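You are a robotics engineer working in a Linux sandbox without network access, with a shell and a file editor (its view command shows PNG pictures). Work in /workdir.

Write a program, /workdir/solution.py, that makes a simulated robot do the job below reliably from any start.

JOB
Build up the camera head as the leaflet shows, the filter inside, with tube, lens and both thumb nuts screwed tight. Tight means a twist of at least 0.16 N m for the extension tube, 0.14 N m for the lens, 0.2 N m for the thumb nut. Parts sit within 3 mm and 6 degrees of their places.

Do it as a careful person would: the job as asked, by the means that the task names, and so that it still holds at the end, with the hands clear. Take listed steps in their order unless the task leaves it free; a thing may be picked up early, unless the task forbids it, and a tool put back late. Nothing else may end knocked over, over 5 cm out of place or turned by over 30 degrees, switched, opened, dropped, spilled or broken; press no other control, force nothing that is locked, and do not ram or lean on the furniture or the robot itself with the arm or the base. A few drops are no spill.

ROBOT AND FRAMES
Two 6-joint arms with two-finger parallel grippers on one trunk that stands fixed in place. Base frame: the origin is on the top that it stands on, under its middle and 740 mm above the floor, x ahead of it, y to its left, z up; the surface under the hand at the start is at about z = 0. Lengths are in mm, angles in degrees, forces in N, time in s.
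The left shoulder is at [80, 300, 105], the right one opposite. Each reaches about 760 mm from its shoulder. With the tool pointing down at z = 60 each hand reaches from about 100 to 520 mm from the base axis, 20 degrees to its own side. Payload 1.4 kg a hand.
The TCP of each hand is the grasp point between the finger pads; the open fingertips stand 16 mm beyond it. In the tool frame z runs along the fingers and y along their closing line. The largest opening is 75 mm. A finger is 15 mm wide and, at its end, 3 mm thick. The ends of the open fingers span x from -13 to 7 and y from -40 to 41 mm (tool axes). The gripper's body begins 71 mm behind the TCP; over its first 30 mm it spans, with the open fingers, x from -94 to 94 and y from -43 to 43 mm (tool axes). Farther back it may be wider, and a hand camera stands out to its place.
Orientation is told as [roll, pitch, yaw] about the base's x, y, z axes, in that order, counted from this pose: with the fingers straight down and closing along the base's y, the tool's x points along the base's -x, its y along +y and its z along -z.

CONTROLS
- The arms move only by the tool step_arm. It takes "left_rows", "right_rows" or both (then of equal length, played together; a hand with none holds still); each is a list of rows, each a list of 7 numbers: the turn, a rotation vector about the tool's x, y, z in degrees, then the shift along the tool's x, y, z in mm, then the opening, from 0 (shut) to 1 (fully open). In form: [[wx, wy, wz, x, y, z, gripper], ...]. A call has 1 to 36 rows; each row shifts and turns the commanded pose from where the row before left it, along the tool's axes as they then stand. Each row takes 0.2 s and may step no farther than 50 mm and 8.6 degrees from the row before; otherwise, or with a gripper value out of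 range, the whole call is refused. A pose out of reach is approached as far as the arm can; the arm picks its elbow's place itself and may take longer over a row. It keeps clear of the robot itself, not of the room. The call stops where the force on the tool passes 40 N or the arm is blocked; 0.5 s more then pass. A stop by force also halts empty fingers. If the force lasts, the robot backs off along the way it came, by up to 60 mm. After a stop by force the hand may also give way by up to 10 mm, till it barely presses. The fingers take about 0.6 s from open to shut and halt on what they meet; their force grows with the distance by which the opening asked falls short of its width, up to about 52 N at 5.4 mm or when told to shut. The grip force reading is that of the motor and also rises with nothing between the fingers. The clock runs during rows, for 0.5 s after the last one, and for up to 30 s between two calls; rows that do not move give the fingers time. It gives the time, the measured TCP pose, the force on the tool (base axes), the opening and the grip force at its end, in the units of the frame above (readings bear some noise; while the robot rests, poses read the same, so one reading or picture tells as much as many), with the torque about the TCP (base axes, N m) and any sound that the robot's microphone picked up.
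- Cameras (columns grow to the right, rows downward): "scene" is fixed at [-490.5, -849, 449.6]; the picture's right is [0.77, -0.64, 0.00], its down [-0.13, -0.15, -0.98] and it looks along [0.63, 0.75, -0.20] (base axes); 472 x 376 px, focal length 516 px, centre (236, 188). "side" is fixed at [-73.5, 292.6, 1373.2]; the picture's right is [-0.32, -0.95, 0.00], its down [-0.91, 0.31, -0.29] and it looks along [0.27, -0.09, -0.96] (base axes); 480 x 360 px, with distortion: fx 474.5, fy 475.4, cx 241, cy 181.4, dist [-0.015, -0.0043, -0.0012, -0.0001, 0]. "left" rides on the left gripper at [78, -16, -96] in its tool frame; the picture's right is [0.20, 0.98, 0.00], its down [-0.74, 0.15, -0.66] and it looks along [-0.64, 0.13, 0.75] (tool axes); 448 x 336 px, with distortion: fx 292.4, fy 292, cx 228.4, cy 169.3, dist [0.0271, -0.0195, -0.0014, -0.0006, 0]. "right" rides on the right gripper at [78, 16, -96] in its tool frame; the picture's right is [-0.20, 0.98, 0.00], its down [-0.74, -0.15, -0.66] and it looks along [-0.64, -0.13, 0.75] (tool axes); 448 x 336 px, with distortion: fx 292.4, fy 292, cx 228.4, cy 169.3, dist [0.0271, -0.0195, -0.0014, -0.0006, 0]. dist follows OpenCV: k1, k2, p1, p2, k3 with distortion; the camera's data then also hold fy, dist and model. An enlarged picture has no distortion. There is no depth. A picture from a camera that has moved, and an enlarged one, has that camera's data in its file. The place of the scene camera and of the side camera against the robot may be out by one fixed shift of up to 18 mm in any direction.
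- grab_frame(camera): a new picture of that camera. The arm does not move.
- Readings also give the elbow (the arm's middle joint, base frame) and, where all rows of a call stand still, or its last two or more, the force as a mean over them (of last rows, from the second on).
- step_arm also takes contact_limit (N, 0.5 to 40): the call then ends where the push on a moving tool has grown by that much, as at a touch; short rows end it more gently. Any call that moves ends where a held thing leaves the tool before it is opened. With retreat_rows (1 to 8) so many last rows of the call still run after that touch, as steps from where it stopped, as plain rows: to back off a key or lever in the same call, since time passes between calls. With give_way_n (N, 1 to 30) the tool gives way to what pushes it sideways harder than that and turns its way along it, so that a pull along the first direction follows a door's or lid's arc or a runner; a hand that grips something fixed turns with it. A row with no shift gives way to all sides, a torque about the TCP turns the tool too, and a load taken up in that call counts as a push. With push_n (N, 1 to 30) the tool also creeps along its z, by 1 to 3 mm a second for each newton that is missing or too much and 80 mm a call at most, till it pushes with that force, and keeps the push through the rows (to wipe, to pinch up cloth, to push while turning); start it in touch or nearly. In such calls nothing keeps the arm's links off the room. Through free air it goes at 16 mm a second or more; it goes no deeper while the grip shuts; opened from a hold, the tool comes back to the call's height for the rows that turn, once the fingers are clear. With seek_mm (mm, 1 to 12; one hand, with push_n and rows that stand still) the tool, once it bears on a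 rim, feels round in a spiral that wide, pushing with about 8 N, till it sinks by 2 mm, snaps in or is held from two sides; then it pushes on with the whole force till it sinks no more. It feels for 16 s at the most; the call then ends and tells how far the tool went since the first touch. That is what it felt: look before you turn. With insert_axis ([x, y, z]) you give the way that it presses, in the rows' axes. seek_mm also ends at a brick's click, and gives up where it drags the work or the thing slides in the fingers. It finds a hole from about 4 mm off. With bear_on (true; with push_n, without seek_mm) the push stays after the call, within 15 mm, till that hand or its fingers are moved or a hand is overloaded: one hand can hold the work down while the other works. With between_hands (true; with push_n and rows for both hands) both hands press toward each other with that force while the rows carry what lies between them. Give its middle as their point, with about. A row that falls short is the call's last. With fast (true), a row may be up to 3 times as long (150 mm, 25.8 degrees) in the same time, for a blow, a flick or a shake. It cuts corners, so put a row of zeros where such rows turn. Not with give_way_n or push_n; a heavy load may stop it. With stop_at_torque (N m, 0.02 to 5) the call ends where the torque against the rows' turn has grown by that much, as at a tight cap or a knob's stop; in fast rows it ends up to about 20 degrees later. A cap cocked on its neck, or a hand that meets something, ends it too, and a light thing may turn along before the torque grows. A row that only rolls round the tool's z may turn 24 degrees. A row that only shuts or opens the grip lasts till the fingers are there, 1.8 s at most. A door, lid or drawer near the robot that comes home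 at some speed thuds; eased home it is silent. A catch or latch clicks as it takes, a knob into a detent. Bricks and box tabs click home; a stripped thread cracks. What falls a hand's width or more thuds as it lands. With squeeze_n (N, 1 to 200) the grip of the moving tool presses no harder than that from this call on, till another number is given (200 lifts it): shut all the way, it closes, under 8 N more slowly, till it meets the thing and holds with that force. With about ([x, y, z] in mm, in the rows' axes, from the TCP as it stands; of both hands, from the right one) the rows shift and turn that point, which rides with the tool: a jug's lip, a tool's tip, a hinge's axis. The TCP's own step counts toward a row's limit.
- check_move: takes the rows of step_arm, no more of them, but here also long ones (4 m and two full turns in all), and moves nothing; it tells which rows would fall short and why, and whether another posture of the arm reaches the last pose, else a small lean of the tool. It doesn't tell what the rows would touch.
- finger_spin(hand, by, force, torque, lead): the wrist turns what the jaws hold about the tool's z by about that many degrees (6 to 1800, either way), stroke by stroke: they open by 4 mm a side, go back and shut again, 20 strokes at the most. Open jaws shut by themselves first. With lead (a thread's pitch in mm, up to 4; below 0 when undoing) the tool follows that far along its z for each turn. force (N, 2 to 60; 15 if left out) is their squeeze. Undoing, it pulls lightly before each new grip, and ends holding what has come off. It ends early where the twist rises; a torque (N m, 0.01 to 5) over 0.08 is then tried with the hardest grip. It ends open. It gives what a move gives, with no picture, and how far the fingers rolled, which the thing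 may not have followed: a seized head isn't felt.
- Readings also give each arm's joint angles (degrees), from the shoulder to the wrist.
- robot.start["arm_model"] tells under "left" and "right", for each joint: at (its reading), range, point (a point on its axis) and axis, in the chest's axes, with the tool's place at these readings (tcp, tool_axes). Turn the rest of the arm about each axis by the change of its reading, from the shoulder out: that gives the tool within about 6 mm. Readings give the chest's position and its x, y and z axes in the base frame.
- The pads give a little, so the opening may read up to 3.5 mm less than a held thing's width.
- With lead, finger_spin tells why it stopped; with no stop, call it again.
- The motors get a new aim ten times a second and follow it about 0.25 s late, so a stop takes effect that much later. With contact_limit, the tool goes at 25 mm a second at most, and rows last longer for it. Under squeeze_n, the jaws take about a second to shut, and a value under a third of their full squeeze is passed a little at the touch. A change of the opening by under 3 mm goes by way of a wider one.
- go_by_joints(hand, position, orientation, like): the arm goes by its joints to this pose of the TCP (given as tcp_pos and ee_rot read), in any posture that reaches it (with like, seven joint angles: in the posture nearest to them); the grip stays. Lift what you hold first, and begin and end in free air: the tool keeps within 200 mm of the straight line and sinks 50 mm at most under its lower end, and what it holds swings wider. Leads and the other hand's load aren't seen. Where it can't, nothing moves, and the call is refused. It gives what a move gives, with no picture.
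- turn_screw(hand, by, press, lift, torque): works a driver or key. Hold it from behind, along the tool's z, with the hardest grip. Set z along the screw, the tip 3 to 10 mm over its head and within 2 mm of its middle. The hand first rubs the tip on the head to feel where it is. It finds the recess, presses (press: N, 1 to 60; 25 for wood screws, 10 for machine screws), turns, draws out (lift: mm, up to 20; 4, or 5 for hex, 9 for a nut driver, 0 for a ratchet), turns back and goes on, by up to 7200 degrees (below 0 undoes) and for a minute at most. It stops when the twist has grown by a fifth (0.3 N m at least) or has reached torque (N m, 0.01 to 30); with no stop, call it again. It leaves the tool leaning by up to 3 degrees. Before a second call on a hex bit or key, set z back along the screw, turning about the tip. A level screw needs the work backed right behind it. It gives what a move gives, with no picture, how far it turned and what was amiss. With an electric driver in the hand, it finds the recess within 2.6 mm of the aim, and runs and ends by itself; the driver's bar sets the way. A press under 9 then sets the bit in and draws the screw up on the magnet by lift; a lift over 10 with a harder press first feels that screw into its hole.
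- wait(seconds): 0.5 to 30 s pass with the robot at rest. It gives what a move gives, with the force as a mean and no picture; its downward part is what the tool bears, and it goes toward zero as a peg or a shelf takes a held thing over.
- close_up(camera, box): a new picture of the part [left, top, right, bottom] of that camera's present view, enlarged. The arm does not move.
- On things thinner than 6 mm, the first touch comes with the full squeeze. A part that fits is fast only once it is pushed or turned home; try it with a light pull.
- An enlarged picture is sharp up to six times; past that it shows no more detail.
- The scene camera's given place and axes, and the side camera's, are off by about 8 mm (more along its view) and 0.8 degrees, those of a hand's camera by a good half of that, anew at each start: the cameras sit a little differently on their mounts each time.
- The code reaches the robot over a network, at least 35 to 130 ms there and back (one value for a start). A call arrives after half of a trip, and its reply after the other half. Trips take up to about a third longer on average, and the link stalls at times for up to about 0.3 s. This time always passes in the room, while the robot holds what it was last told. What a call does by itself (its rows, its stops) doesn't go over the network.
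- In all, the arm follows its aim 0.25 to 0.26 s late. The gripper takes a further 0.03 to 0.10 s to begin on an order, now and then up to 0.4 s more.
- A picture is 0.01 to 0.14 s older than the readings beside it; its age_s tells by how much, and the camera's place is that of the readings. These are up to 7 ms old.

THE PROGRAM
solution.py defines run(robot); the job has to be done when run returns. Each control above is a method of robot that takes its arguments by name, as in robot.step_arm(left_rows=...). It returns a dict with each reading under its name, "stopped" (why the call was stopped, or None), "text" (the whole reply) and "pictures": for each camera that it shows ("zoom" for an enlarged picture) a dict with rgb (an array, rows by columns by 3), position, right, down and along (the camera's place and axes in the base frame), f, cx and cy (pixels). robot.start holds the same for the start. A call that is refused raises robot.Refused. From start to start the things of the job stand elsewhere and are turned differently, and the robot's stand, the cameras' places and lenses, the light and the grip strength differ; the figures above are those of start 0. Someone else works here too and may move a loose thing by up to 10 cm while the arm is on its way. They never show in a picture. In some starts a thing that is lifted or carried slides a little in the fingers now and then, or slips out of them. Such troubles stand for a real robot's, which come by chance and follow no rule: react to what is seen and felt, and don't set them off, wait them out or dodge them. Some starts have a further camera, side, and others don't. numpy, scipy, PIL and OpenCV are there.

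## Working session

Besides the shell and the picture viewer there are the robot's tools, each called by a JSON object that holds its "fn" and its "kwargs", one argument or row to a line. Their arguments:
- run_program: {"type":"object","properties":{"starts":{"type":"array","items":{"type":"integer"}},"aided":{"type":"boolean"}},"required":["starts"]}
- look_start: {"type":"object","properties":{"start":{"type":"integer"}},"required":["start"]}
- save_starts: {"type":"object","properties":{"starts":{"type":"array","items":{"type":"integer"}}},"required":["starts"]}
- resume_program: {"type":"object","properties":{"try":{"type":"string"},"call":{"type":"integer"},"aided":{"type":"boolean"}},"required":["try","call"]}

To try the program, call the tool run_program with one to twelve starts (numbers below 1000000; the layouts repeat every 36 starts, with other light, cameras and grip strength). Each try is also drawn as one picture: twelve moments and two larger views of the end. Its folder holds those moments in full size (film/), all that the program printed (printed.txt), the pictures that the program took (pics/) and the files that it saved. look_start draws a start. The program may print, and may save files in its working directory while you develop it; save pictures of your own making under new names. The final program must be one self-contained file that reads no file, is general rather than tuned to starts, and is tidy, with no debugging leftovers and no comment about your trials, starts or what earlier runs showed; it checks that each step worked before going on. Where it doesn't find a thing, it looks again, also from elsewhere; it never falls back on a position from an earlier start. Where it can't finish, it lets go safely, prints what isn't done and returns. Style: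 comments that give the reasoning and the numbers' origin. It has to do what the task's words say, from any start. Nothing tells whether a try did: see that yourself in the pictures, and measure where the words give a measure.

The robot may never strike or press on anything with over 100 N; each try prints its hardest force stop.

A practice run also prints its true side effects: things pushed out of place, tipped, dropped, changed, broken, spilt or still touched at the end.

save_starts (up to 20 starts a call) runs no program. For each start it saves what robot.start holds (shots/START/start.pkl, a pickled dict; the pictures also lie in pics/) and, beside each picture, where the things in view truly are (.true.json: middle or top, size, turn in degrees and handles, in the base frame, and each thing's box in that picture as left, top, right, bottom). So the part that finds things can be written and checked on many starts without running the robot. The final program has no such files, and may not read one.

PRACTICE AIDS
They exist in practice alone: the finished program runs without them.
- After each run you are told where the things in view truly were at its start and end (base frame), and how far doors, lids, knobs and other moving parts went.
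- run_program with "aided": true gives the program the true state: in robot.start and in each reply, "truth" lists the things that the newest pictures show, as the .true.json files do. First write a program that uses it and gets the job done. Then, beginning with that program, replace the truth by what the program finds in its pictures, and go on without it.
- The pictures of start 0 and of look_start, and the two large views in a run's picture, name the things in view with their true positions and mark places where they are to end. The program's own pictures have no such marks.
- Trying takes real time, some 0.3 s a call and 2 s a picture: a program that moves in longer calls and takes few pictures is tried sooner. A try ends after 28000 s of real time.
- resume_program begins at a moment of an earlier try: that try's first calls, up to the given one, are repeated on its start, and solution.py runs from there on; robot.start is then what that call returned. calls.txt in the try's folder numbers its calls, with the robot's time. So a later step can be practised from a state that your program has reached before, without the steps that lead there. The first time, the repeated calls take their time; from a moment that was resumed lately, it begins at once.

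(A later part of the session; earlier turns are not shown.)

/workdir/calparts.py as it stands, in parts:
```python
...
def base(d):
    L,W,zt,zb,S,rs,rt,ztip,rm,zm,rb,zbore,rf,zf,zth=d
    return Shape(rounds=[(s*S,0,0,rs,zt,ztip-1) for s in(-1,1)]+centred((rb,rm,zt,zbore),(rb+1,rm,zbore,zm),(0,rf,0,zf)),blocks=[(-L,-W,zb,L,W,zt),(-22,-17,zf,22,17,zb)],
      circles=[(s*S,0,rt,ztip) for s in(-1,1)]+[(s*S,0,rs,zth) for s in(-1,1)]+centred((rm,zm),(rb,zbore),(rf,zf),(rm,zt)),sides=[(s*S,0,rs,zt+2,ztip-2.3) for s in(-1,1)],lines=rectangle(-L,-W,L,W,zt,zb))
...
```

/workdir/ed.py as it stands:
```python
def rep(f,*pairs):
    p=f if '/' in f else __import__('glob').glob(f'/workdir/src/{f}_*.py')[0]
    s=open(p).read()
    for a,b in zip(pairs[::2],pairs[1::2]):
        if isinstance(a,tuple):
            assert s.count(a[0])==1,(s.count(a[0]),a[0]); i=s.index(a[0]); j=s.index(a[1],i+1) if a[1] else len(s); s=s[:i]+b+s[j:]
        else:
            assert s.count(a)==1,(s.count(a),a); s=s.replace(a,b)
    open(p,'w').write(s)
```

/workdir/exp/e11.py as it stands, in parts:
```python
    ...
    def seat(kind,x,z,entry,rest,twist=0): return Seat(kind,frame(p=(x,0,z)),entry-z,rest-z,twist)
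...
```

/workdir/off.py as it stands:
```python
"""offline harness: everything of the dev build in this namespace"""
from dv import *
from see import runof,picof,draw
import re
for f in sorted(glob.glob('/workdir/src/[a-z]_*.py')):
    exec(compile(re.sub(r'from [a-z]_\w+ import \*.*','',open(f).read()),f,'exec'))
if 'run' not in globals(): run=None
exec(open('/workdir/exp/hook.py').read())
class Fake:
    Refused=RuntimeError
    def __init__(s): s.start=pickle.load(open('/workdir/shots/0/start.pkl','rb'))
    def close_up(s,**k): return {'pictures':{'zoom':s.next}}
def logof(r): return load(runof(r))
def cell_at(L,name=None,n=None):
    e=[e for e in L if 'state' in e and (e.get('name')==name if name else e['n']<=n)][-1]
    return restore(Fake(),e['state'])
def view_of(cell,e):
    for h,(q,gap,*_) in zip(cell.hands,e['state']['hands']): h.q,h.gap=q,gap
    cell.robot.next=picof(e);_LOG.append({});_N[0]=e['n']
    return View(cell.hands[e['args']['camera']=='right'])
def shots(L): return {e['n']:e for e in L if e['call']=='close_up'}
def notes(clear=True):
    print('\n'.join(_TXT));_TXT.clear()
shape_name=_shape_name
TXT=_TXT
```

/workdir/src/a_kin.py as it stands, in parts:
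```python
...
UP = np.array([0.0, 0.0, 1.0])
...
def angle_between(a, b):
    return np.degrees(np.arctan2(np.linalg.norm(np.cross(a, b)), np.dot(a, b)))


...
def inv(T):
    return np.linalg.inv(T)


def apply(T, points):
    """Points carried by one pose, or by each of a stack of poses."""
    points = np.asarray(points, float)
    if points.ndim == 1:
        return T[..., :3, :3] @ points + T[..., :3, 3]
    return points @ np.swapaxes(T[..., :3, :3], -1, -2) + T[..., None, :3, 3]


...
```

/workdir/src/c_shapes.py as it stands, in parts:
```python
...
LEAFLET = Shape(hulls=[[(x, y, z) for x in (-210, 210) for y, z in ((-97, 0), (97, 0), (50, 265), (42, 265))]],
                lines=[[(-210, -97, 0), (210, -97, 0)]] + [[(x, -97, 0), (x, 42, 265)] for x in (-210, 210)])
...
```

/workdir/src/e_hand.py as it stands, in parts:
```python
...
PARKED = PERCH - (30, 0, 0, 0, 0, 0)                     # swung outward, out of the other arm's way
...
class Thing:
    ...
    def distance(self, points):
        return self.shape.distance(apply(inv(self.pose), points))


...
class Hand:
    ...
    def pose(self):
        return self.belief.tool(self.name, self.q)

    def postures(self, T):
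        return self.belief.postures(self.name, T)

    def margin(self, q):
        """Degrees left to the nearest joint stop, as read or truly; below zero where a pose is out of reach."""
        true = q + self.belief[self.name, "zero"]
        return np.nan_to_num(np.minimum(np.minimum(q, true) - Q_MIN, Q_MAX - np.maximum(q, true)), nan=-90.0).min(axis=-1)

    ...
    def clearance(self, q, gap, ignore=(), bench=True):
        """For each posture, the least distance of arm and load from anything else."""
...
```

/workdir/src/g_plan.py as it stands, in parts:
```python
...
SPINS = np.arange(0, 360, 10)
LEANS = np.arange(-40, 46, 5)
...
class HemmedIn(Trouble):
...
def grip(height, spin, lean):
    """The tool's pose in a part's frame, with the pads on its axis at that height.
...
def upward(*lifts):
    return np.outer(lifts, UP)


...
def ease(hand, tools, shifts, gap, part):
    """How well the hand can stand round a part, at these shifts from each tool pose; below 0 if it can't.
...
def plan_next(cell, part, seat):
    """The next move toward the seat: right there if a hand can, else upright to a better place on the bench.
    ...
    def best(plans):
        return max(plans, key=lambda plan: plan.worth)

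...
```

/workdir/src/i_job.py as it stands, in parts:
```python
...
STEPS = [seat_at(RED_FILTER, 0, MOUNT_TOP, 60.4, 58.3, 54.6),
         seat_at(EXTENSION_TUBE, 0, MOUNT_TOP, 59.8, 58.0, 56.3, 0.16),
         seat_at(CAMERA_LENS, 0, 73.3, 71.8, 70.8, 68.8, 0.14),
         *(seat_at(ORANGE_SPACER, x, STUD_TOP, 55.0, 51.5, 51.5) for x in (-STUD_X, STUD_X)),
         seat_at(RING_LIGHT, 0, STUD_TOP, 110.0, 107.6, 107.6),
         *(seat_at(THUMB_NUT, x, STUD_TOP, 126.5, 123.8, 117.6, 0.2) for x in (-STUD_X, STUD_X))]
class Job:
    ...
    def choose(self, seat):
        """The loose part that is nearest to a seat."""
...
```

{"fn": "run_program", "kwargs": {
  "starts": [227,230,232,237,238,239,240,241,242,243,244,245]
}}

```text
start 227: the program ran to its end; ended at 1503 s after 620 calls; force stops 0; side effects: none; picture: runs/028_start227/film.png
truly, at the start (base frame, mm): red filter middle [460.0, 414.0, 5.0], turned 70.0 degrees; ring light middle [419.0, -45.0, 8.0], turned -159.0 degrees; spacer middle [263.0, 368.0, 28.0], turned -168.0 degrees; spacer middle [287.0, 287.0, 28.0], turned -162.0 degrees; extension tube middle [208.0, 239.0, 9.0], turned -176.0 degrees; lens middle [469.0, 358.0, 19.0], turned -154.0 degrees; thumb nut middle [499.0, 241.0, 8.0], turned 13.0 degrees; thumb nut middle [305.0, 57.0, 8.0], turned -48.0 degrees; optics board middle [370.0, 470.0, 11.0], turned -90.0 degrees; leaflet middle [662.0, 295.0, 133.0], turned -83.0 degrees; light rest middle [371.0, 30.0, 6.0], turned -97.0 degrees
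truly, at the end (base frame, mm): red filter middle [370.0, 250.0, 59.0], turned 60.0 degrees; ring light middle [370.0, 250.0, 116.0], turned -90.0 degrees; spacer middle [370.0, 306.0, 80.0], turned -83.0 degrees; spacer middle [371.0, 194.0, 80.0], turned -117.0 degrees; extension tube middle [370.0, 250.0, 65.0], turned -107.0 degrees; lens middle [370.0, 250.0, 88.0], turned -164.0 degrees; thumb nut middle [370.0, 194.0, 125.0], turned 23.0 degrees; thumb nut middle [370.0, 306.0, 125.0], turned -19.0 degrees; optics board middle [370.0, 470.0, 11.0], turned -90.0 degrees
[620 1503s] end real 1903.96 cpu 97.08

start 230: the program ran to its end; ended at 1563 s after 667 calls; force stops 0; side effects: none; picture: runs/028_start230/film.png
truly, at the start (base frame, mm): red filter middle [540.0, 308.0, 5.0], turned -160.0 degrees; ring light middle [298.0, -82.0, 15.0], turned 72.0 degrees; spacer middle [353.0, 139.0, 34.0], turned 82.0 degrees; spacer middle [470.0, -83.0, 28.0], turned -142.0 degrees; extension tube middle [221.0, 210.0, 9.0], turned -29.0 degrees; lens middle [363.0, 287.0, 19.0], turned -97.0 degrees; thumb nut middle [253.0, -342.0, 8.0], turned 127.0 degrees; thumb nut middle [495.0, -333.0, 8.0], turned -31.0 degrees; light rest middle [308.0, -160.0, 6.0], turned -113.0 degrees; optics board middle [349.0, 120.0, 11.0], turned -86.0 degrees; leaflet middle [642.0, -175.0, 133.0], turned -94.0 degrees; box of nitrile gloves middle [690.0, 480.0, 33.0], turned -86.0 degrees
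truly, at the end (base frame, mm): red filter middle [370.0, -50.0, 59.0], turned 159.0 degrees; ring light middle [370.0, -50.0, 116.0], turned 90.0 degrees; spacer middle [370.0, 6.0, 80.0], turned 44.0 degrees; spacer middle [370.0, -106.0, 80.0], turned -142.0 degrees; extension tube middle [370.0, -50.0, 65.0], turned 21.0 degrees; lens middle [370.0, -50.0, 88.0], turned -123.0 degrees; thumb nut middle [370.0, 6.0, 125.0], turned -116.0 degrees; thumb nut middle [370.0, -106.0, 125.0], turned -95.0 degrees; light rest middle [308.0, -160.0, 6.0], turned -113.0 degrees; optics board middle [349.0, 120.0, 11.0], turned -86.0 degrees
[667 1563s] end real 1875.29 cpu 103.07

start 232: the program ran to its end; ended at 1684 s after 650 calls; force stops 0; side effects: none; picture: runs/028_start232/film.png
truly, at the start (base frame, mm): red filter middle [434.0, 202.0, 5.0], turned -138.0 degrees; ring light middle [384.0, -86.0, 16.0], turned 113.0 degrees; spacer middle [156.0, 134.0, 28.0], turned 49.0 degrees; spacer middle [430.0, 76.0, 28.0], turned -172.0 degrees; extension tube middle [256.0, 140.0, 9.0], turned -51.0 degrees; lens middle [441.0, 338.0, 16.0], turned -112.0 degrees; thumb nut middle [360.0, 188.0, 8.0], turned 70.0 degrees; thumb nut middle [158.0, -124.0, 8.0], turned 108.0 degrees; optics board middle [331.0, 346.0, 11.0], turned -113.0 degrees; light rest middle [403.0, -120.0, 6.0], turned -105.0 degrees; leaflet middle [605.0, 131.0, 133.0], turned -90.0 degrees; box of nitrile gloves middle [640.0, 630.0, 33.0], turned -86.0 degrees
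truly, at the end (base frame, mm): red filter middle [320.0, 100.0, 59.0], turned 7.0 degrees; ring light middle [320.0, 100.0, 116.0], turned 90.0 degrees; spacer middle [320.0, 156.0, 80.0], turned 144.0 degrees; spacer middle [320.0, 44.0, 80.0], turned 109.0 degrees; extension tube middle [320.0, 100.0, 65.0], turned -130.0 degrees; lens middle [320.0, 100.0, 88.0], turned 11.0 degrees; thumb nut middle [320.0, 44.0, 125.0], turned 170.0 degrees; thumb nut middle [320.0, 156.0, 125.0], turned 30.0 degrees; optics board middle [331.0, 346.0, 11.0], turned -113.0 degrees; light rest middle [403.0, -120.0, 6.0], turned -105.0 degrees
[650 1684s] end real 1975.55 cpu 169.93

start 237: the program ran to its end; ended at 1529 s after 650 calls; force stops 0; side effects: none; picture: runs/028_start237/film.png
truly, at the start (base frame, mm): red filter middle [260.0, 115.0, 5.0], turned 122.0 degrees; ring light middle [363.0, -332.0, 8.0], turned 178.0 degrees; spacer middle [483.0, -105.0, 28.0], turned -137.0 degrees; spacer middle [373.0, -65.0, 28.0], turned 110.0 degrees; extension tube middle [178.0, -77.0, 9.0], turned 159.0 degrees; lens middle [255.0, -207.0, 19.0], turned -179.0 degrees; thumb nut middle [267.0, -119.0, 8.0], turned -174.0 degrees; thumb nut middle [428.0, -208.0, 8.0], turned 93.0 degrees; light rest middle [356.0, -418.0, 6.0], turned -114.0 degrees; optics board middle [370.0, 70.0, 11.0], turned -90.0 degrees; leaflet middle [632.0, -146.0, 133.0], turned -87.0 degrees; box of nitrile gloves middle [690.0, 380.0, 33.0], turned -86.0 degrees
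truly, at the end (base frame, mm): red filter middle [370.0, -150.0, 59.0], turned -8.0 degrees; ring light middle [370.0, -150.0, 116.0], turned -90.0 degrees; spacer middle [371.0, -94.0, 80.0], turned -65.0 degrees; spacer middle [370.0, -206.0, 80.0], turned -91.0 degrees; extension tube middle [370.0, -150.0, 65.0], turned 124.0 degrees; lens middle [370.0, -150.0, 88.0], turned -178.0 degrees; thumb nut middle [370.0, -94.0, 125.0], turned -175.0 degrees; thumb nut middle [370.0, -206.0, 125.0], turned -93.0 degrees; light rest middle [356.0, -418.0, 6.0], turned -114.0 degrees
[650 1529s] end real 1952.42 cpu 120.91

start 238: the program ran to its end; ended at 1624 s after 682 calls; force stops 0; side effects: none; picture: runs/028_start238/film.png
truly, at the start (base frame, mm): red filter middle [467.0, 262.0, 5.0], turned 33.0 degrees; ring light middle [312.0, -272.0, 20.0], turned 83.0 degrees; spacer middle [146.0, 48.0, 28.0], turned -56.0 degrees; spacer middle [220.0, -70.0, 28.0], turned 172.0 degrees; extension tube middle [279.0, -101.0, 9.0], turned 165.0 degrees; lens middle [223.0, -9.0, 19.0], turned 129.0 degrees; thumb nut middle [227.0, -220.0, 8.0], turned 129.0 degrees; thumb nut middle [462.0, -139.0, 8.0], turned 58.0 degrees; light rest middle [305.0, -306.0, 6.0], turned -98.0 degrees; optics board middle [370.0, 170.0, 11.0], turned -90.0 degrees; leaflet middle [651.0, 63.0, 133.0], turned -96.0 degrees; box of nitrile gloves middle [690.0, 480.0, 33.0], turned -86.0 degrees
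truly, at the end (base frame, mm): red filter middle [370.0, -50.0, 59.0], turned -57.0 degrees; ring light middle [370.0, -50.0, 116.0], turned 90.0 degrees; spacer middle [370.0, 6.0, 80.0], turned -6.0 degrees; spacer middle [370.0, -106.0, 80.0], turned -121.0 degrees; extension tube middle [370.0, -50.0, 65.0], turned 111.0 degrees; lens middle [370.0, -50.0, 88.0], turned 169.0 degrees; thumb nut middle [370.0, 6.0, 125.0], turned 175.0 degrees; thumb nut middle [370.0, -106.0, 125.0], turned 45.0 degrees; light rest middle [305.0, -306.0, 6.0], turned -98.0 degrees; optics board middle [370.0, 170.0, 11.0], turned -90.0 degrees
the right arm stopped in row 8 (right hand): the held thing left the tool; the commanded pose is now the measured one; trying again
the right arm stopped in row 8 (right hand): the held thing left the tool; the commanded pose is now the measured one; trying again
[682 1624s] end real 1918.19 cpu 111.79

start 239: the program ran to its end; ended at 1563 s after 651 calls; force stops 0; side effects: none; picture: runs/028_start239/film.png
truly, at the start (base frame, mm): red filter middle [157.0, 187.0, 5.0], turned -102.0 degrees; ring light middle [233.0, -19.0, 8.0], turned -62.0 degrees; spacer middle [486.0, 186.0, 28.0], turned 57.0 degrees; spacer middle [282.0, 89.0, 28.0], turned 6.0 degrees; extension tube middle [222.0, 295.0, 9.0], turned 134.0 degrees; lens middle [494.0, 135.0, 19.0], turned -2.0 degrees; thumb nut middle [369.0, -42.0, 8.0], turned -95.0 degrees; thumb nut middle [457.0, 40.0, 8.0], turned 107.0 degrees; optics board middle [370.0, 320.0, 11.0], turned -90.0 degrees; light rest middle [410.0, -120.0, 6.0], turned -90.0 degrees; leaflet middle [637.0, 69.0, 133.0], turned -91.0 degrees
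truly, at the end (base frame, mm): red filter middle [370.0, 100.0, 59.0], turned 126.0 degrees; ring light middle [370.0, 100.0, 116.0], turned -90.0 degrees; spacer middle [371.0, 156.0, 80.0], turned 102.0 degrees; spacer middle [370.0, 44.0, 80.0], turned 85.0 degrees; extension tube middle [370.0, 100.0, 65.0], turned 13.0 degrees; lens middle [370.0, 100.0, 88.0], turned 27.0 degrees; thumb nut middle [370.0, 44.0, 125.0], turned -118.0 degrees; thumb nut middle [370.0, 156.0, 125.0], turned 137.0 degrees; optics board middle [370.0, 320.0, 11.0], turned -90.0 degrees; light rest middle [410.0, -120.0, 6.0], turned -90.0 degrees
the filter is not where it was; trying again
[651 1563s] end real 1870.31 cpu 105.83

start 240: the program ran to its end; ended at 1560 s after 658 calls; force stops 0; side effects: none; picture: runs/028_start240/film.png
truly, at the start (base frame, mm): red filter middle [318.0, 350.0, 5.0], turned -116.0 degrees; ring light middle [334.0, -74.0, 8.0], turned -178.0 degrees; spacer middle [495.0, 285.0, 28.0], turned 34.0 degrees; spacer middle [399.0, 511.0, 34.0], turned 4.0 degrees; extension tube middle [450.0, 344.0, 9.0], turned -22.0 degrees; lens middle [289.0, 198.0, 19.0], turned 60.0 degrees; thumb nut middle [279.0, 261.0, 8.0], turned 47.0 degrees; thumb nut middle [213.0, 171.0, 8.0], turned 42.0 degrees; optics board middle [435.0, 490.0, 11.0], turned -70.0 degrees; leaflet middle [647.0, 240.0, 133.0], turned -88.0 degrees; light rest middle [410.0, 30.0, 6.0], turned -90.0 degrees
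truly, at the end (base frame, mm): red filter middle [370.0, 250.0, 59.0], turned 112.0 degrees; ring light middle [370.0, 250.0, 116.0], turned 90.0 degrees; spacer middle [370.0, 194.0, 80.0], turned 57.0 degrees; spacer middle [371.0, 306.0, 80.0], turned 59.0 degrees; extension tube middle [370.0, 250.0, 65.0], turned -21.0 degrees; lens middle [370.0, 250.0, 88.0], turned 142.0 degrees; thumb nut middle [370.0, 194.0, 125.0], turned -120.0 degrees; thumb nut middle [370.0, 306.0, 125.0], turned -60.0 degrees; optics board middle [435.0, 490.0, 11.0], turned -70.0 degrees
the filter is not where it was; trying again
[658 1560s] end real 1961.69 cpu 98.46

start 241: the program ran to its end; ended at 1568 s after 624 calls; force stops 0; side effects: none; picture: runs/028_start241/film.png
truly, at the start (base frame, mm): red filter middle [420.0, 204.0, 5.0], turned -80.0 degrees; ring light middle [230.0, -179.0, 8.0], turned 160.0 degrees; spacer middle [268.0, -25.0, 28.0], turned -137.0 degrees; spacer middle [334.0, 70.0, 34.0], turned -70.0 degrees; extension tube middle [195.0, 49.0, 9.0], turned 147.0 degrees; lens middle [473.0, 39.0, 19.0], turned 164.0 degrees; thumb nut middle [381.0, -52.0, 8.0], turned 131.0 degrees; thumb nut middle [311.0, -337.0, 8.0], turned 107.0 degrees; light rest middle [410.0, -370.0, 6.0], turned -90.0 degrees; optics board middle [370.0, 70.0, 11.0], turned -90.0 degrees; leaflet middle [619.0, -139.0, 133.0], turned -90.0 degrees; box of nitrile gloves middle [690.0, 380.0, 33.0], turned -86.0 degrees
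truly, at the end (base frame, mm): red filter middle [370.0, -150.0, 59.0], turned -8.0 degrees; ring light middle [370.0, -150.0, 116.0], turned -90.0 degrees; spacer middle [370.0, -206.0, 80.0], turned -66.0 degrees; spacer middle [370.0, -94.0, 80.0], turned -50.0 degrees; extension tube middle [370.0, -150.0, 65.0], turned 69.0 degrees; lens middle [370.0, -150.0, 88.0], turned 145.0 degrees; thumb nut middle [370.0, -94.0, 125.0], turned 106.0 degrees; thumb nut middle [370.0, -206.0, 125.0], turned -21.0 degrees; light rest middle [410.0, -370.0, 6.0], turned -90.0 degrees
[624 1568s] end real 1891.04 cpu 119.40

start 242: the program ran to its end; ended at 1552 s after 683 calls; force stops 0; side effects: none; picture: runs/028_start242/film.png
truly, at the start (base frame, mm): red filter middle [243.0, -62.0, 5.0], turned -94.0 degrees; ring light middle [396.0, -99.0, 8.0], turned 72.0 degrees; spacer middle [419.0, 254.0, 28.0], turned -160.0 degrees; spacer middle [59.0, 151.0, 28.0], turned 47.0 degrees; extension tube middle [170.0, -91.0, 9.0], turned 47.0 degrees; lens middle [299.0, -21.0, 19.0], turned -84.0 degrees; thumb nut middle [432.0, -270.0, 8.0], turned 130.0 degrees; thumb nut middle [424.0, -357.0, 8.0], turned 172.0 degrees; light rest middle [360.0, -320.0, 6.0], turned -90.0 degrees; optics board middle [320.0, 120.0, 11.0], turned -90.0 degrees; box of nitrile gloves middle [640.0, 430.0, 33.0], turned -86.0 degrees; leaflet middle [586.0, -41.0, 133.0], turned -96.0 degrees
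truly, at the end (base frame, mm): red filter middle [320.0, -100.0, 60.0], turned -158.0 degrees; ring light middle [320.0, -100.0, 116.0], turned 90.0 degrees; spacer middle [321.0, -44.0, 80.0], turned 148.0 degrees; spacer middle [320.0, -156.0, 80.0], turned -21.0 degrees; extension tube middle [320.0, -100.0, 65.0], turned -180.0 degrees; lens middle [320.0, -100.0, 88.0], turned -23.0 degrees; thumb nut middle [320.0, -156.0, 125.0], turned -144.0 degrees; thumb nut middle [320.0, -44.0, 125.0], turned -180.0 degrees; light rest middle [360.0, -320.0, 6.0], turned -90.0 degrees; optics board middle [320.0, 120.0, 11.0], turned -90.0 degrees
[683 1552s] end real 1881.91 cpu 102.99

start 243: the program ran to its end; ended at 1691 s after 751 calls; force stops 0; side effects: none; picture: runs/028_start243/film.png
truly, at the start (base frame, mm): red filter middle [185.0, 126.0, 5.0], turned 168.0 degrees; ring light middle [370.0, -295.0, 14.0], turned 77.0 degrees; spacer middle [139.0, 92.0, 28.0], turned -67.0 degrees; spacer middle [356.0, 37.0, 28.0], turned -43.0 degrees; extension tube middle [482.0, -80.0, 9.0], turned -145.0 degrees; lens middle [441.0, 250.0, 25.0], turned 72.0 degrees; thumb nut middle [452.0, -184.0, 8.0], turned -139.0 degrees; thumb nut middle [234.0, 19.0, 8.0], turned 65.0 degrees; light rest middle [428.0, -273.0, 6.0], turned -108.0 degrees; optics board middle [405.0, 189.0, 11.0], turned -104.0 degrees; box of nitrile gloves middle [690.0, 480.0, 33.0], turned -86.0 degrees; leaflet middle [652.0, -8.0, 133.0], turned -93.0 degrees
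truly, at the end (base frame, mm): red filter middle [370.0, -50.0, 59.0], turned -13.0 degrees; ring light middle [370.0, -50.0, 116.0], turned 90.0 degrees; spacer middle [370.0, 6.0, 80.0], turned -38.0 degrees; spacer middle [370.0, -106.0, 80.0], turned 76.0 degrees; extension tube middle [370.0, -50.0, 65.0], turned -64.0 degrees; lens middle [370.0, -50.0, 88.0], turned 113.0 degrees; thumb nut middle [370.0, -106.0, 125.0], turned -114.0 degrees; thumb nut middle [370.0, 6.0, 125.0], turned 65.0 degrees; light rest middle [428.0, -273.0, 6.0], turned -107.0 degrees; optics board middle [405.0, 189.0, 11.0], turned -104.0 degrees
the spacer does not show where it was put; trying again
[751 1691s] end real 1931.53 cpu 109.19

start 244: the program ran to its end; ended at 2116 s after 902 calls; force stops 0; side effects: none; picture: runs/028_start244/film.png
truly, at the start (base frame, mm): red filter middle [476.0, 537.0, 8.0], turned -69.0 degrees; ring light middle [441.0, 175.0, 11.0], turned 109.0 degrees; spacer middle [632.0, 377.0, 28.0], turned 178.0 degrees; spacer middle [456.0, 273.0, 28.0], turned -16.0 degrees; extension tube middle [222.0, 555.0, 9.0], turned 36.0 degrees; lens middle [186.0, 295.0, 19.0], turned 137.0 degrees; thumb nut middle [289.0, 191.0, 8.0], turned 85.0 degrees; thumb nut middle [147.0, 59.0, 8.0], turned 32.0 degrees; optics board middle [401.0, 497.0, 11.0], turned -97.0 degrees; leaflet middle [620.0, 129.0, 133.0], turned -89.0 degrees; light rest middle [410.0, 30.0, 6.0], turned -90.0 degrees
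truly, at the end (base frame, mm): red filter middle [370.0, 250.0, 59.0], turned 177.0 degrees; ring light middle [370.0, 250.0, 116.0], turned -90.0 degrees; spacer middle [371.0, 306.0, 80.0], turned -174.0 degrees; spacer middle [370.0, 194.0, 80.0], turned 15.0 degrees; extension tube middle [370.0, 250.0, 65.0], turned 2.0 degrees; lens middle [370.0, 250.0, 88.0], turned -134.0 degrees; thumb nut middle [370.0, 194.0, 125.0], turned 87.0 degrees; thumb nut middle [370.0, 306.0, 125.0], turned 104.0 degrees; optics board middle [401.0, 497.0, 11.0], turned -97.0 degrees
the filter does not show where it was put; trying again
the left arm stopped in row 8 (left hand): the held thing left the tool; the commanded pose is now the measured one; trying again
the left arm fell short of a pose or met something; trying again
the lens has shifted too far in the fingers; trying again
the left arm stopped in row 8 (left hand): the held thing left the tool; the commanded pose is now the measured one; trying again
the lens is not where it was; trying again
the left arm stopped in row 8 (left hand): the held thing left the tool; the commanded pose is now the measured one; trying again
no hand can move the spacer; trying again
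no hand can move the spacer; trying again
[902 2116s] end real 2323.04 cpu 208.05

start 245: the program ran to its end; ended at 1611 s after 702 calls; force stops 0; side effects: none; picture: runs/028_start245/film.png
truly, at the start (base frame, mm): red filter middle [573.0, 213.0, 5.0], turned 160.0 degrees; ring light middle [267.0, -270.0, 14.0], turned -148.0 degrees; spacer middle [293.0, -16.0, 28.0], turned 175.0 degrees; spacer middle [449.0, 32.0, 28.0], turned -120.0 degrees; extension tube middle [214.0, 151.0, 9.0], turned -77.0 degrees; lens middle [412.0, 204.0, 25.0], turned 5.0 degrees; thumb nut middle [226.0, -129.0, 8.0], turned -149.0 degrees; thumb nut middle [389.0, 44.0, 8.0], turned -74.0 degrees; optics board middle [355.0, 216.0, 11.0], turned -104.0 degrees; light rest middle [324.0, -180.0, 6.0], turned -70.0 degrees; leaflet middle [610.0, -44.0, 133.0], turned -85.0 degrees; box of nitrile gloves middle [690.0, 480.0, 33.0], turned -86.0 degrees
truly, at the end (base frame, mm): red filter middle [370.0, -50.0, 59.0], turned 116.0 degrees; ring light middle [370.0, -50.0, 116.0], turned -90.0 degrees; spacer middle [370.0, -106.0, 80.0], turned -145.0 degrees; spacer middle [371.0, 6.0, 80.0], turned -68.0 degrees; extension tube middle [370.0, -50.0, 65.0], turned -156.0 degrees; lens middle [370.0, -50.0, 88.0], turned -24.0 degrees; thumb nut middle [370.0, -106.0, 125.0], turned -102.0 degrees; thumb nut middle [370.0, 6.0, 125.0], turned 8.0 degrees; optics board middle [355.0, 216.0, 11.0], turned -104.0 degrees; light rest middle [324.0, -179.0, 6.0], turned -70.0 degrees
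[702 1611s] end real 1908.38 cpu 120.60
```

```bash
cd /workdir; cat > sm <<'E'
#!/bin/bash
# sm run : summary
grep -E "PLAN|plans|TROUBLE|SOUND|PUT|SHIFTED|STROKES|REFUSED" /workdir/runs/$1/notes.txt | sed -E 's/^\[([0-9]+) [0-9]+s\] */\1 /; s/ +/ /g; s/\[ /[/g; s/ \]/]/g; s/np.float64//g; s/\. / /g; s/\.00//' | tr -d "()'" | cut -c1-${2:-170}
E
chmod +x sm; ./sm 028_start244; grep THING runs/028_start244/notes.txt | cut -c1-90; ./sm 028_start242 | head -8; ./sm 028_start238 | grep -B1 -A2 TROUBLE
```

```text
100 plans [left, 1.32, right, -18.05, left, 1.95, left, 1.95, left, 1.95]
100 PLAN filter left False lean 30 [-24 49 59 61 110 18.] [66 16 111 41 115 61.]
121 PUT [-1.15 0.65 1.89] 0.46
124 plans [left, 2.55, right, -7.55]
124 PLAN filter left True lean 0 [57 33 86 63 88 15.] [16 14 100 68 89 -75.]
153 TROUBLE the filter does not show where it was put
162 plans [left, 2.96, right, -18.0]
162 PLAN extension tube left True lean 0 [-64 15 111 56 89 69.] [1 10 105 68 89 100.]
186 PUT [0.53 0.13 1.55] 0.25
189 STROKES left 20 212 156.00
267 plans [left, 2.85, right, -18.0]
267 PLAN lens left True lean 5 [-14 -14 140 62 86 33.] [-2 11 99 73 84 87.]
278 TROUBLE the left arm stopped in row 8 left hand: the held thing left the tool; the commanded pose is now the measured one
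311 plans [left, 0.34, right, -8.07]
311 PLAN lens left True lean 80 [-54 -2 141 75 83 84.] [39 -5 146 -4 164 43.]
312 SOUND left hand out of reach, approached as far as the arm can: row 14 row 14: the arm would meet the robots body; short by 9.0 mm and 2.0 degrees
313 TROUBLE the left arm fell short of a pose or met something
321 plans [left, 0.22, right, -8.07]
321 PLAN lens left True lean 75 [-29 -14 142 69 69 -71.] [43 11 147 1 162 -115.]
334 SHIFTED -9.58
334 TROUBLE the lens has shifted too far in the fingers
351 plans [left, -0.52, right, -8.07, left, 1.79]
351 PLAN lens left False lean 90 [-16 -8 139 69 77 -61.] [58 35 81 66 88 -5.]
369 PUT [0.01 2.66 -0.38] 89.86
372 plans [left, 2.47, right, 2.21]
372 PLAN lens left True lean 50 [62 2 134 6 95 -6.] [-20 26 101 77 42 60.]
383 TROUBLE the left arm stopped in row 8 left hand: the held thing left the tool; the commanded pose is now the measured one
416 plans [left, 2.07, right, 2.41]
416 PLAN lens right True lean 60 [87 22 113 47 126 -60.] [66 49 57 24 121 20.]
419 TROUBLE the lens is not where it was
453 plans [left, 0.98, right, -8.07]
453 PLAN lens left True lean 70 [70 -23 153 18 92 64.] [42 8 144 12 157 -110.]
470 TROUBLE the left arm stopped in row 8 left hand: the held thing left the tool; the commanded pose is now the measured one
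503 plans [left, 2.89, right, -7.53]
503 PLAN lens left True lean 10 [76 7 116 58 78 -87.] [9 12 96 66 83 -31.]
541 PUT [0.3 0.36 2.25] 0.63
544 STROKES left 5 346 186.00
588 plans [left, 2.57, right, -18.08]
588 PLAN spacer left True lean 25 [-1 26 89 59 64 -73.] [15 1 109 49 78 -23.]
625 PUT [-0.89 -1.29 0.32] 1.61
628 plans [left, -7.93, right, -18.08]
628 TROUBLE no hand can move the spacer
632 plans [left, -7.93, right, -18.08]
632 TROUBLE no hand can move the spacer
636 plans [left, 0.96, right, -18.08]
636 PLAN spacer left True lean 45 [-15 54 49 47 54 -44.] [-13 -14 130 31 60 -34.]
673 PUT [-0.87 -1.14 1.68] 0.42
676 plans [left, 2.22, right, -8.46]
676 PLAN ring light left True lean 10 [6 40 77 72 77 85.] [21 7 99 75 98 -99.]
706 PUT [-0.01 0.01 0.62] 0.14
710 plans [left, 2.81, right, 2.56]
710 PLAN thumb nut left True lean 20 [20 -0 128 48 69 -71.] [16 6 95 65 77 -33.]
737 PUT [-0.83 0.01 6.75] 0.31
740 STROKES left 15 332 172.00
802 plans [left, 2.81, right, -7.5]
802 PLAN thumb nut left True lean 20 [63 -1 128 49 68 -74.] [-3 2 100 63 81 -22.]
833 PUT [0.4 -0.3 6.44] 0.25
836 STROKES left 10 352 192.00
[98 211s] THING BASE [380.55 260.4   65.1 ] 91.52 0.00
[98 211s] THING LEAFLET [631.09 149.48 132.47] -87.54 0.02
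[98 211s] THING BOARD [402.5  502.12  10.83] 84.35 0.02
[98 211s] THING REST [421.17  44.29   5.99] 91.17 0.00
[98 211s] THING LIGHT [454.7  186.29  11.49] 110.51 5.76
[98 211s] THING TUBE [224.63 563.6    8.55] 135.00 0.38
[98 211s] THING SPACER [466.53 285.26  27.75] -90.50 0.58
[98 211s] THING SPACER [640.13 395.66  28.14] -46.21 0.81
[98 211s] THING FILTER [479.57 551.75   8.04] 0.44 17.48
[98 211s] THING LENS [195.52 302.26  18.35] -0.64 0.58
[98 211s] THING NUT [302.64 197.85   8.5 ] 179.72 0.38
[98 211s] THING NUT [163.36  61.47   9.36] -135.81 0.40
102 plans [left, 2.39, right, 2.55]
102 PLAN filter right True lean 0 [60 16 109 51 92 -27.] [45 17 95 64 92 -40.]
132 PUT [0.1 -0.27 -0.43] 0.15
135 plans [left, 2.83, right, 2.96]
135 PLAN extension tube right True lean 0 [55 -7 134 50 92 103.] [45 17 94 65 92 -40.]
163 PUT [0.47 0.09 1.6] 0.03
166 STROKES left 25 216 144.00
250 plans [left, 2.7, right, 2.65]
131 PLAN extension tube right True lean 10 [43 8 118 42 86 -5.] [40 27 80 64 81 -36.]
141 TROUBLE the right arm stopped in row 8 right hand: the held thing left the tool; the commanded pose is now the measured one
174 plans [left, 2.83, right, 2.9]
174 PLAN extension tube right True lean 10 [43 8 118 44 82 -33.] [40 27 80 64 81 -36.]
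184 TROUBLE the right arm stopped in row 8 right hand: the held thing left the tool; the commanded pose is now the measured one
217 plans [left, 2.74, right, 2.8]
217 PLAN extension tube right True lean 5 [44 10 116 53 83 -99.] [41 31 74 69 85 -35.]
```

```bash
cd /workdir; cat > t54.py <<'E'
from off import *
L=logof('028_start244');cell=cell_at(L,'done 3');cell.unmapped.clear()
for h in cell.hands: h.q=PARKED.copy()
job=Job.__new__(Job);job.cell=cell;seat=STEPS[4];part=job.choose(seat);h=cell.hands[0];leaf=next(t for t in cell.things if t.shape is LEAFLET)
print(part.middle,apply(inv(leaf.pose),part.middle),leaf.distance(part.middle))
for hh in (42,48,52):
  for lean in range(-90,91,10):
    T=part.pose@grip(hh,SPINS,np.array([[lean]]))[0];q=h.postures(T);m=np.minimum(h.margin(q),np.nan_to_num(q[:,2])-22);ok=m>2
    if ok.any():
        c=h.clearance(q[ok],22,[part],bench=False);k=c.argmax();print(hh,lean,ok.sum(),c.max().round(1),q[ok][k].round(),ease(h,T,upward(0,12,22),22,part).max().round(2))
E
python3 t54.py | head -40; python3 see.py 028_start244 630 634 638 -s1
```

```text
[640.13 395.66  28.14] [-245.59   19.62   28.23] 35.594506904828904
42 -70 2 24.3 [-26.  71.  46.  47.  20. 107.] -9.0
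42 -60 2 23.9 [-26.  71.  38.  60.  29. 103.] -9.0
42 -50 2 23.6 [-24.  74.  26.  72.  39. 102.] -9.0
42 30 4 -12.1 [-10.  62.  29.  61.  81. -16.] -9.0
42 40 10 -8.2 [-14.  59.  37.  57.  59. -45.] -9.0
42 50 12 8.3 [-18.  59.  41.  54.  45. -55.] 1.28
42 60 13 22.2 [-20.  53.  58.  36.  36. -52.] 1.5
42 70 14 24.1 [-23.  64.  42.  51.  21. -65.] -9.0
42 80 14 24.7 [-25.  60.  58.  25.  11. -53.] -9.0
42 90 14 25.4 [-26.  62.  75. -42.   6.  -5.] -9.0
48 -70 2 24.2 [-26.  71.  46.  48.  20. 107.] -9.0
48 -60 2 23.8 [-26.  71.  37.  61.  29. 103.] 1.43
48 -50 1 -87.6 [   8.   71.   30.   69.  138. -106.] -9.0
48 30 4 -12.1 [-10.  64.  25.  64.  81. -16.] -9.0
48 40 10 -8.2 [-14.  60.  35.  59.  59. -45.] -9.0
48 50 12 8.2 [-18.  59.  40.  56.  45. -55.] 1.22
48 60 13 22.1 [-20.  53.  57.  38.  36. -52.] 1.5
48 70 14 24.1 [-23.  64.  41.  52.  21. -65.] -9.0
48 80 14 24.6 [-25.  60.  58.  26.  11. -53.] -9.0
48 90 14 25.3 [-26.  61.  75. -42.   6.  -5.] -9.0
52 -70 2 24.2 [-26.  70.  46.  48.  20. 107.] -9.0
52 -60 2 23.8 [-26.  71.  36.  62.  29. 103.] 1.41
52 -50 1 -85.7 [   8.   71.   29.   70.  138. -106.] -9.0
52 30 2 -20.5 [-9. 62. 28. 62. 86. -6.] -9.0
52 40 10 -8.2 [-14.  60.  33.  60.  59. -45.] -9.0
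52 50 12 8.2 [-18.  59.  39.  57.  45. -55.] 1.18
52 60 12 22.1 [-20.  53.  57.  38.  36. -52.] 1.5
52 70 14 24.0 [-23.  64.  40.  53.  21. -65.] -9.0
52 80 14 24.6 [-25.  59.  57.  27.  11. -53.] -9.0
52 90 14 25.3 [-26.  61.  75. -41.   6.  -5.] -9.0
```

View /workdir/runs/028_start244/film.png

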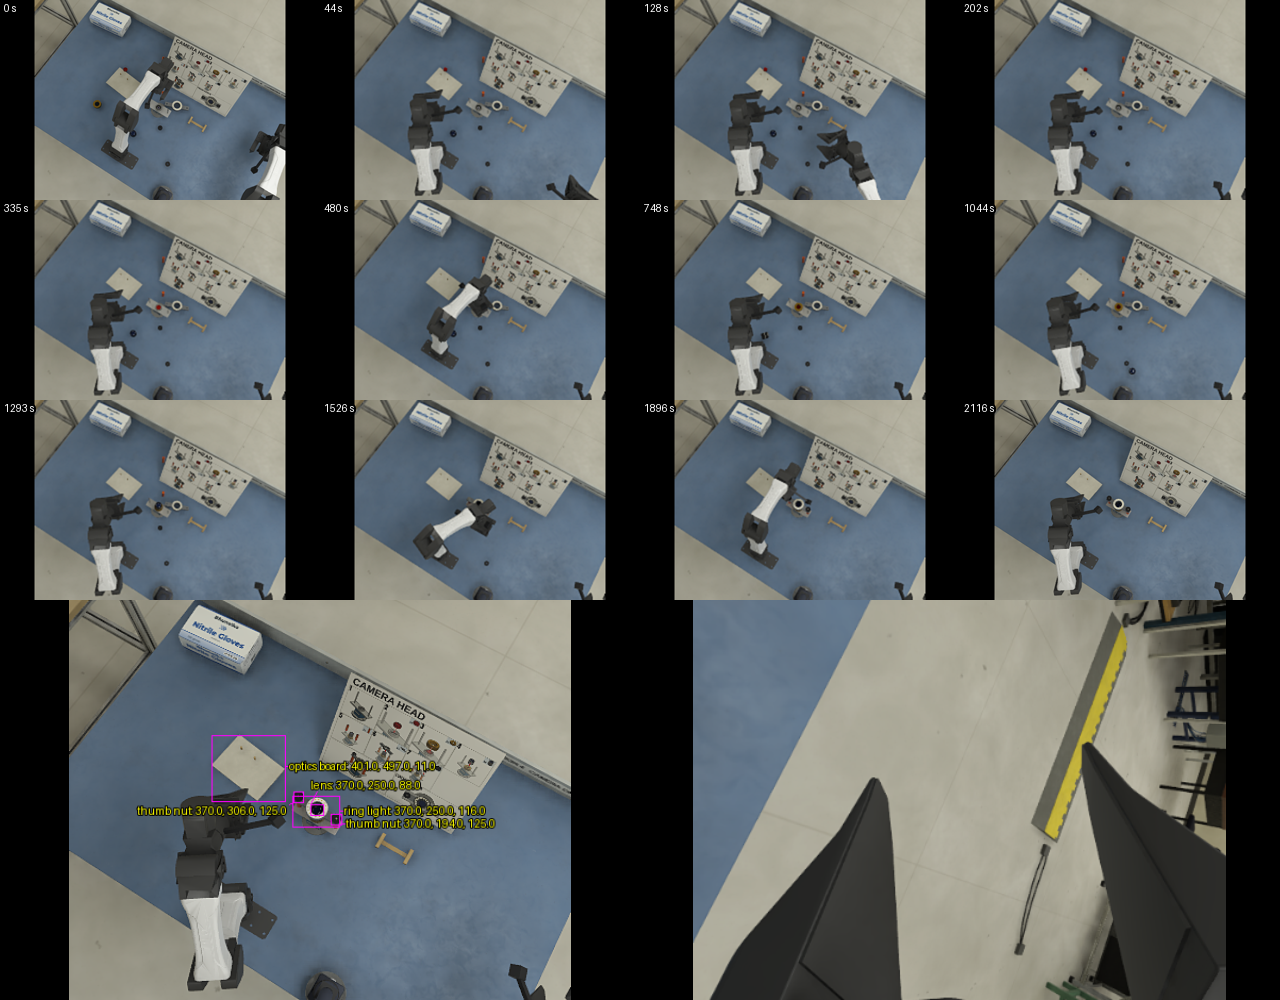

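```bash
cd /workdir; python3 - <<'E'
from ed import rep
rep('g','leans = LEANS if part.pose[2, 2] > 0.8 else np.arange(-180, 180, 5)','leans = np.arange(-65, 66, 5) if part.pose[2, 2] > 0.8 else np.arange(-180, 180, 5)',
'LEANS = np.arange(-40, 46, 5)\n','',
'''    spins, kind, best = np.arange(0, 360, 4), part.kind, (0, None, None)
    tools = hand.cell.base.pose @ seat.pose @ grip(kind.grip_height, spins, LEANS[:, None])''','''    spins, leans, kind, best = np.arange(0, 360, 4), np.arange(-40, 46, 5), part.kind, (0, None, None)
    tools = hand.cell.base.pose @ seat.pose @ grip(kind.grip_height, spins, leans[:, None])''',
'zip(LEANS, free','zip(leans, free',
'''        if best(plans).worth > (0 if tilt else 2.0 if len(hands) > 1 else 0.5):
''','''        if best(plans).worth > (2.0 if not tilt and len(hands) > 1 else 0.6):   # a move with room to spare is worth 3
''')
rep('i','for tries_left in range(8, -1, -1):','for tries_left in range(14, -1, -1):')
E
cat > t55.py <<'E'
from off import *
import time
L=logof('028_start244');S=shots(L)
for n,i in ((311,2),(321,2),(453,2),(628,4)):
    cell=cell_at(L,n=n+3 if i==2 else n);cell.unmapped.clear()
    for h in cell.hands: h.q=PARKED.copy();h.load=None
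    job=Job.__new__(Job);job.cell=cell;seat=STEPS[i];t=time.time()
    try: part=job.choose(seat)
    except Exception as e: print(n,e);continue
    p=plan_next(cell,part,seat);print(n,part.middle,angle_between(part.pose[:3,2],UP),p.worth,p.seat is seat,180-angle_between(p.grip[:3,2],UP),time.time()-t)
E
python3 t55.py; ./nt 028_start244 "^\[14[5-9] " 14 130;  ./nt 028_start242 "^\[12[5-9] " 9 130; ./nt 028_start244 "^\[41[6-9] " 8 130
```

```text
311 'Job' object has no attribute 'survey'
321 [163.12 335.68  14.29] 88.38474418237674 1.8437371686276371 False 89.99999999999999 18.33618402481079
453 [133.94  39.3   17.33] 89.41583750483743 1.3761066560263917 True 69.99999999999999 6.782544851303101
628 [640.13 395.66  28.14] 0.808874475367259 2.358650110165742 True 54.999999999999986 0.7651956081390381
145 l BASE 0.77 191 at [380.7 259.8 -0.2] tilt 0.08 moved [0.1 -0.3 -0.2] c 0
146 l FILTER 0.86 300 at [380.2 260.3 64.3] tilt 0.53 moved [-0. -0. 0.]
146 held moved [0.02 -0.01 -0. -0.01 -0. -0.01]
146 OFFER [0.21 0.41 2.6] askew [-0.26 -0.46 0.12]
146 CHECKPOINT offered filter
147 LOWER [-0.03 -0.26 6.69] [-0.6, -0.6, 1.2]
148 LOWER [-0.17 -0.89 4.16] [-2.1, 0.3, 2.7]
149 LOWER [0.13 -0.96 4.17] [-4.2, 0.5, 2.3]
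150 l FILTER 0.83 242 at [381.6 260.5 59.] tilt 1.14 moved [0. 0.2 0.3]
150 held moved [-0.32 0.25 0. 0.23 0.02 -0.27]
150 DOWN [0.36 -0.99 4.44]
153 l FILTER 0.71 204 at [379.5 262.5 57.1] tilt 3.76 moved [-1.7 2. -2.2]
153 TROUBLE the filter does not show where it was put
159 l BASE 0.80 284 at [381.6 259.5 1.3] tilt 0.34 moved [1. -0.6 1.3] c 3
160 l FILTER 0.98 168 at [379.6 259.8 55.2] tilt 0.22 moved [-1. -0.3 -3.1]
125 LOWER [0.86 -0.92 5.98] [-0.4, -0.8, 2.2]
126 LOWER [0.81 -0.81 5.51] [-3.5, -3.4, 0.7]
127 LOWER [0.5 -0.35 4.32] [-4.6, -3.7, 3.0]
128 LOWER [0.39 -0.53 4.33] [-3.1, -1.9, 2.4]
129 r FILTER 0.94 215 at [315.1 -111.2 59.3] tilt 1.23 moved [-0.1 -0.2 0.4]
129 held moved [-0.16 -0.17 -0. 0.26 0.09 -0.35]
129 DOWN [0.14 -0.45 4.69]
132 r FILTER 0.91 201 at [314.9 -111.2 54.2] tilt 0.15 moved [-0.1 -0.1 -5.8]
132 PUT [0.1 -0.27 -0.43] 0.15
133 CHECKPOINT set 0
416 plans [('left', (2.07)), ('right', (2.41))]
416 PLAN lens right True lean 60.00 [87. 22. 113. 47. 126. -60.] [66. 49. 57. 24. 121. 20.]
419 r LENS 0.00 188 at [209.3 17. 8.7] tilt 84.92 moved [-14.7 7.1 -8.5]
419 TROUBLE the lens is not where it was
426 l LENS 0.00 409 at [220.4 4.3 34.2] tilt 92.00 moved [-3.5 -5.5 17.]
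449 CHECK lens [132. 36. 18.7] left
450 l LENS 0.32 229 at [123.4 34.3 -1.4] tilt 18.35 moved [-8.6 -1.7 -20.1]
450 l LENS 0.36 233 at [129.2 31.8 -5.5] tilt 21.12 moved [-2.8 -4.2 -24.2]
450 l LENS 0.39 230 at [125.9 40.7 29.2] tilt 178.79 moved [-6.1 4.7 10.5]
```

```bash
cd /workdir; cat exp/e14.py; ls exp; cat tt.py; grep -E "TIGHTEN|snug" runs/028_start227/notes.txt | awk '{printf "%s ", ($3=="TIGHTEN")? $5 : "\n"$5$6}'; tail -3 runs/028_start227/calls.txt | cut -c1-200; grep "done 7" runs/028_start227/notes.txt
```

```text
def run(robot):
    global SHY
    L=_pickle.load(open('/workdir/runs/024_start151/log.pkl','rb'))
    e=[e for e in L if e['n']==NN and e['call']=='checkpoint'][0];_N[0]=NN
    cell=restore(robot,e['state']);cell.unmapped.clear();hand=next(h for h in cell.hands if h.load);seat=STEPS[0];part=hand.load
    hand.synchronise()
    P=Putting(part,Plan(hand,seat,None,40,45,np.zeros(3),shifted(hand.pose,-9*UP),1))
    for k in range(24):
        SHY=[0,0.5][k%2]
        hand.line(P.tool_at(seat.entry+6),GENTLE)
        sight_base(hand);sight_load(hand)
        hand.settle(shifted(P.tool_at(seat.entry+2.5),1.4*about(2,30*(k//2))[:,0]),P.held[:3,3],0.4)
        P.lower();a=offset(part,seat,cell);n=_N[0]
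        if P.height>seat.inside: P.feel_round()
        print(SHY,a.round(1),_N[0]-n,offset(part,seat,cell).round(1))
NN=112
a_kin_old.py
arm0.py
e1.py
e10.py
e11.py
e12.py
e13.py
e14.py
e2.py
e3.py
e4.py
e5.py
e6.py
e7.py
e8.py
e9.py
h_work_old.py
hook.py
none.py
ready.py
util.py
"""tt.py run : tightening twists per part"""
import sys,glob,re
for d in sorted(glob.glob(f'runs/{sys.argv[1]}*')):
    out=[]
    for l in open(d+'/notes.txt'):
        if 'CHECKPOINT snug' in l: out.append([l.split()[-1][0]+':'])
        m=re.search(r'TIGHTEN (\S+) (\S+)',l)
        if m: out[-1].append(f'{float(m[2])*100:.0f}')
    n=int(sys.argv[2]) if sys.argv[2:] else 99
    print(d.split('start')[1],' | '.join(o[0]+(f'({len(o)-1})' if len(o)>n+1 else '')+' '.join(o[1:][-n:]) for o in out))

extensiontube 0.18 0.28 0.30 0.35 0.45 0.70 
lens 0.19 0.14 0.29 0.30 0.30 0.34 0.45 0.70 
thumbnut 0.10 0.14 0.12 0.20 0.19 0.23 0.25 0.26 0.31 0.36 0.41 0.46 0.51 0.61 
thumbnut 0.07 0.14 0.19 0.20 0.23 0.24 0.32 0.37 0.39 0.50 0.51 618 1497.4 s step_arm
619 1502.5 s step_arm
620 1503.3 s go_by_joints
[616 1494s] CHECKPOINT done 7
```

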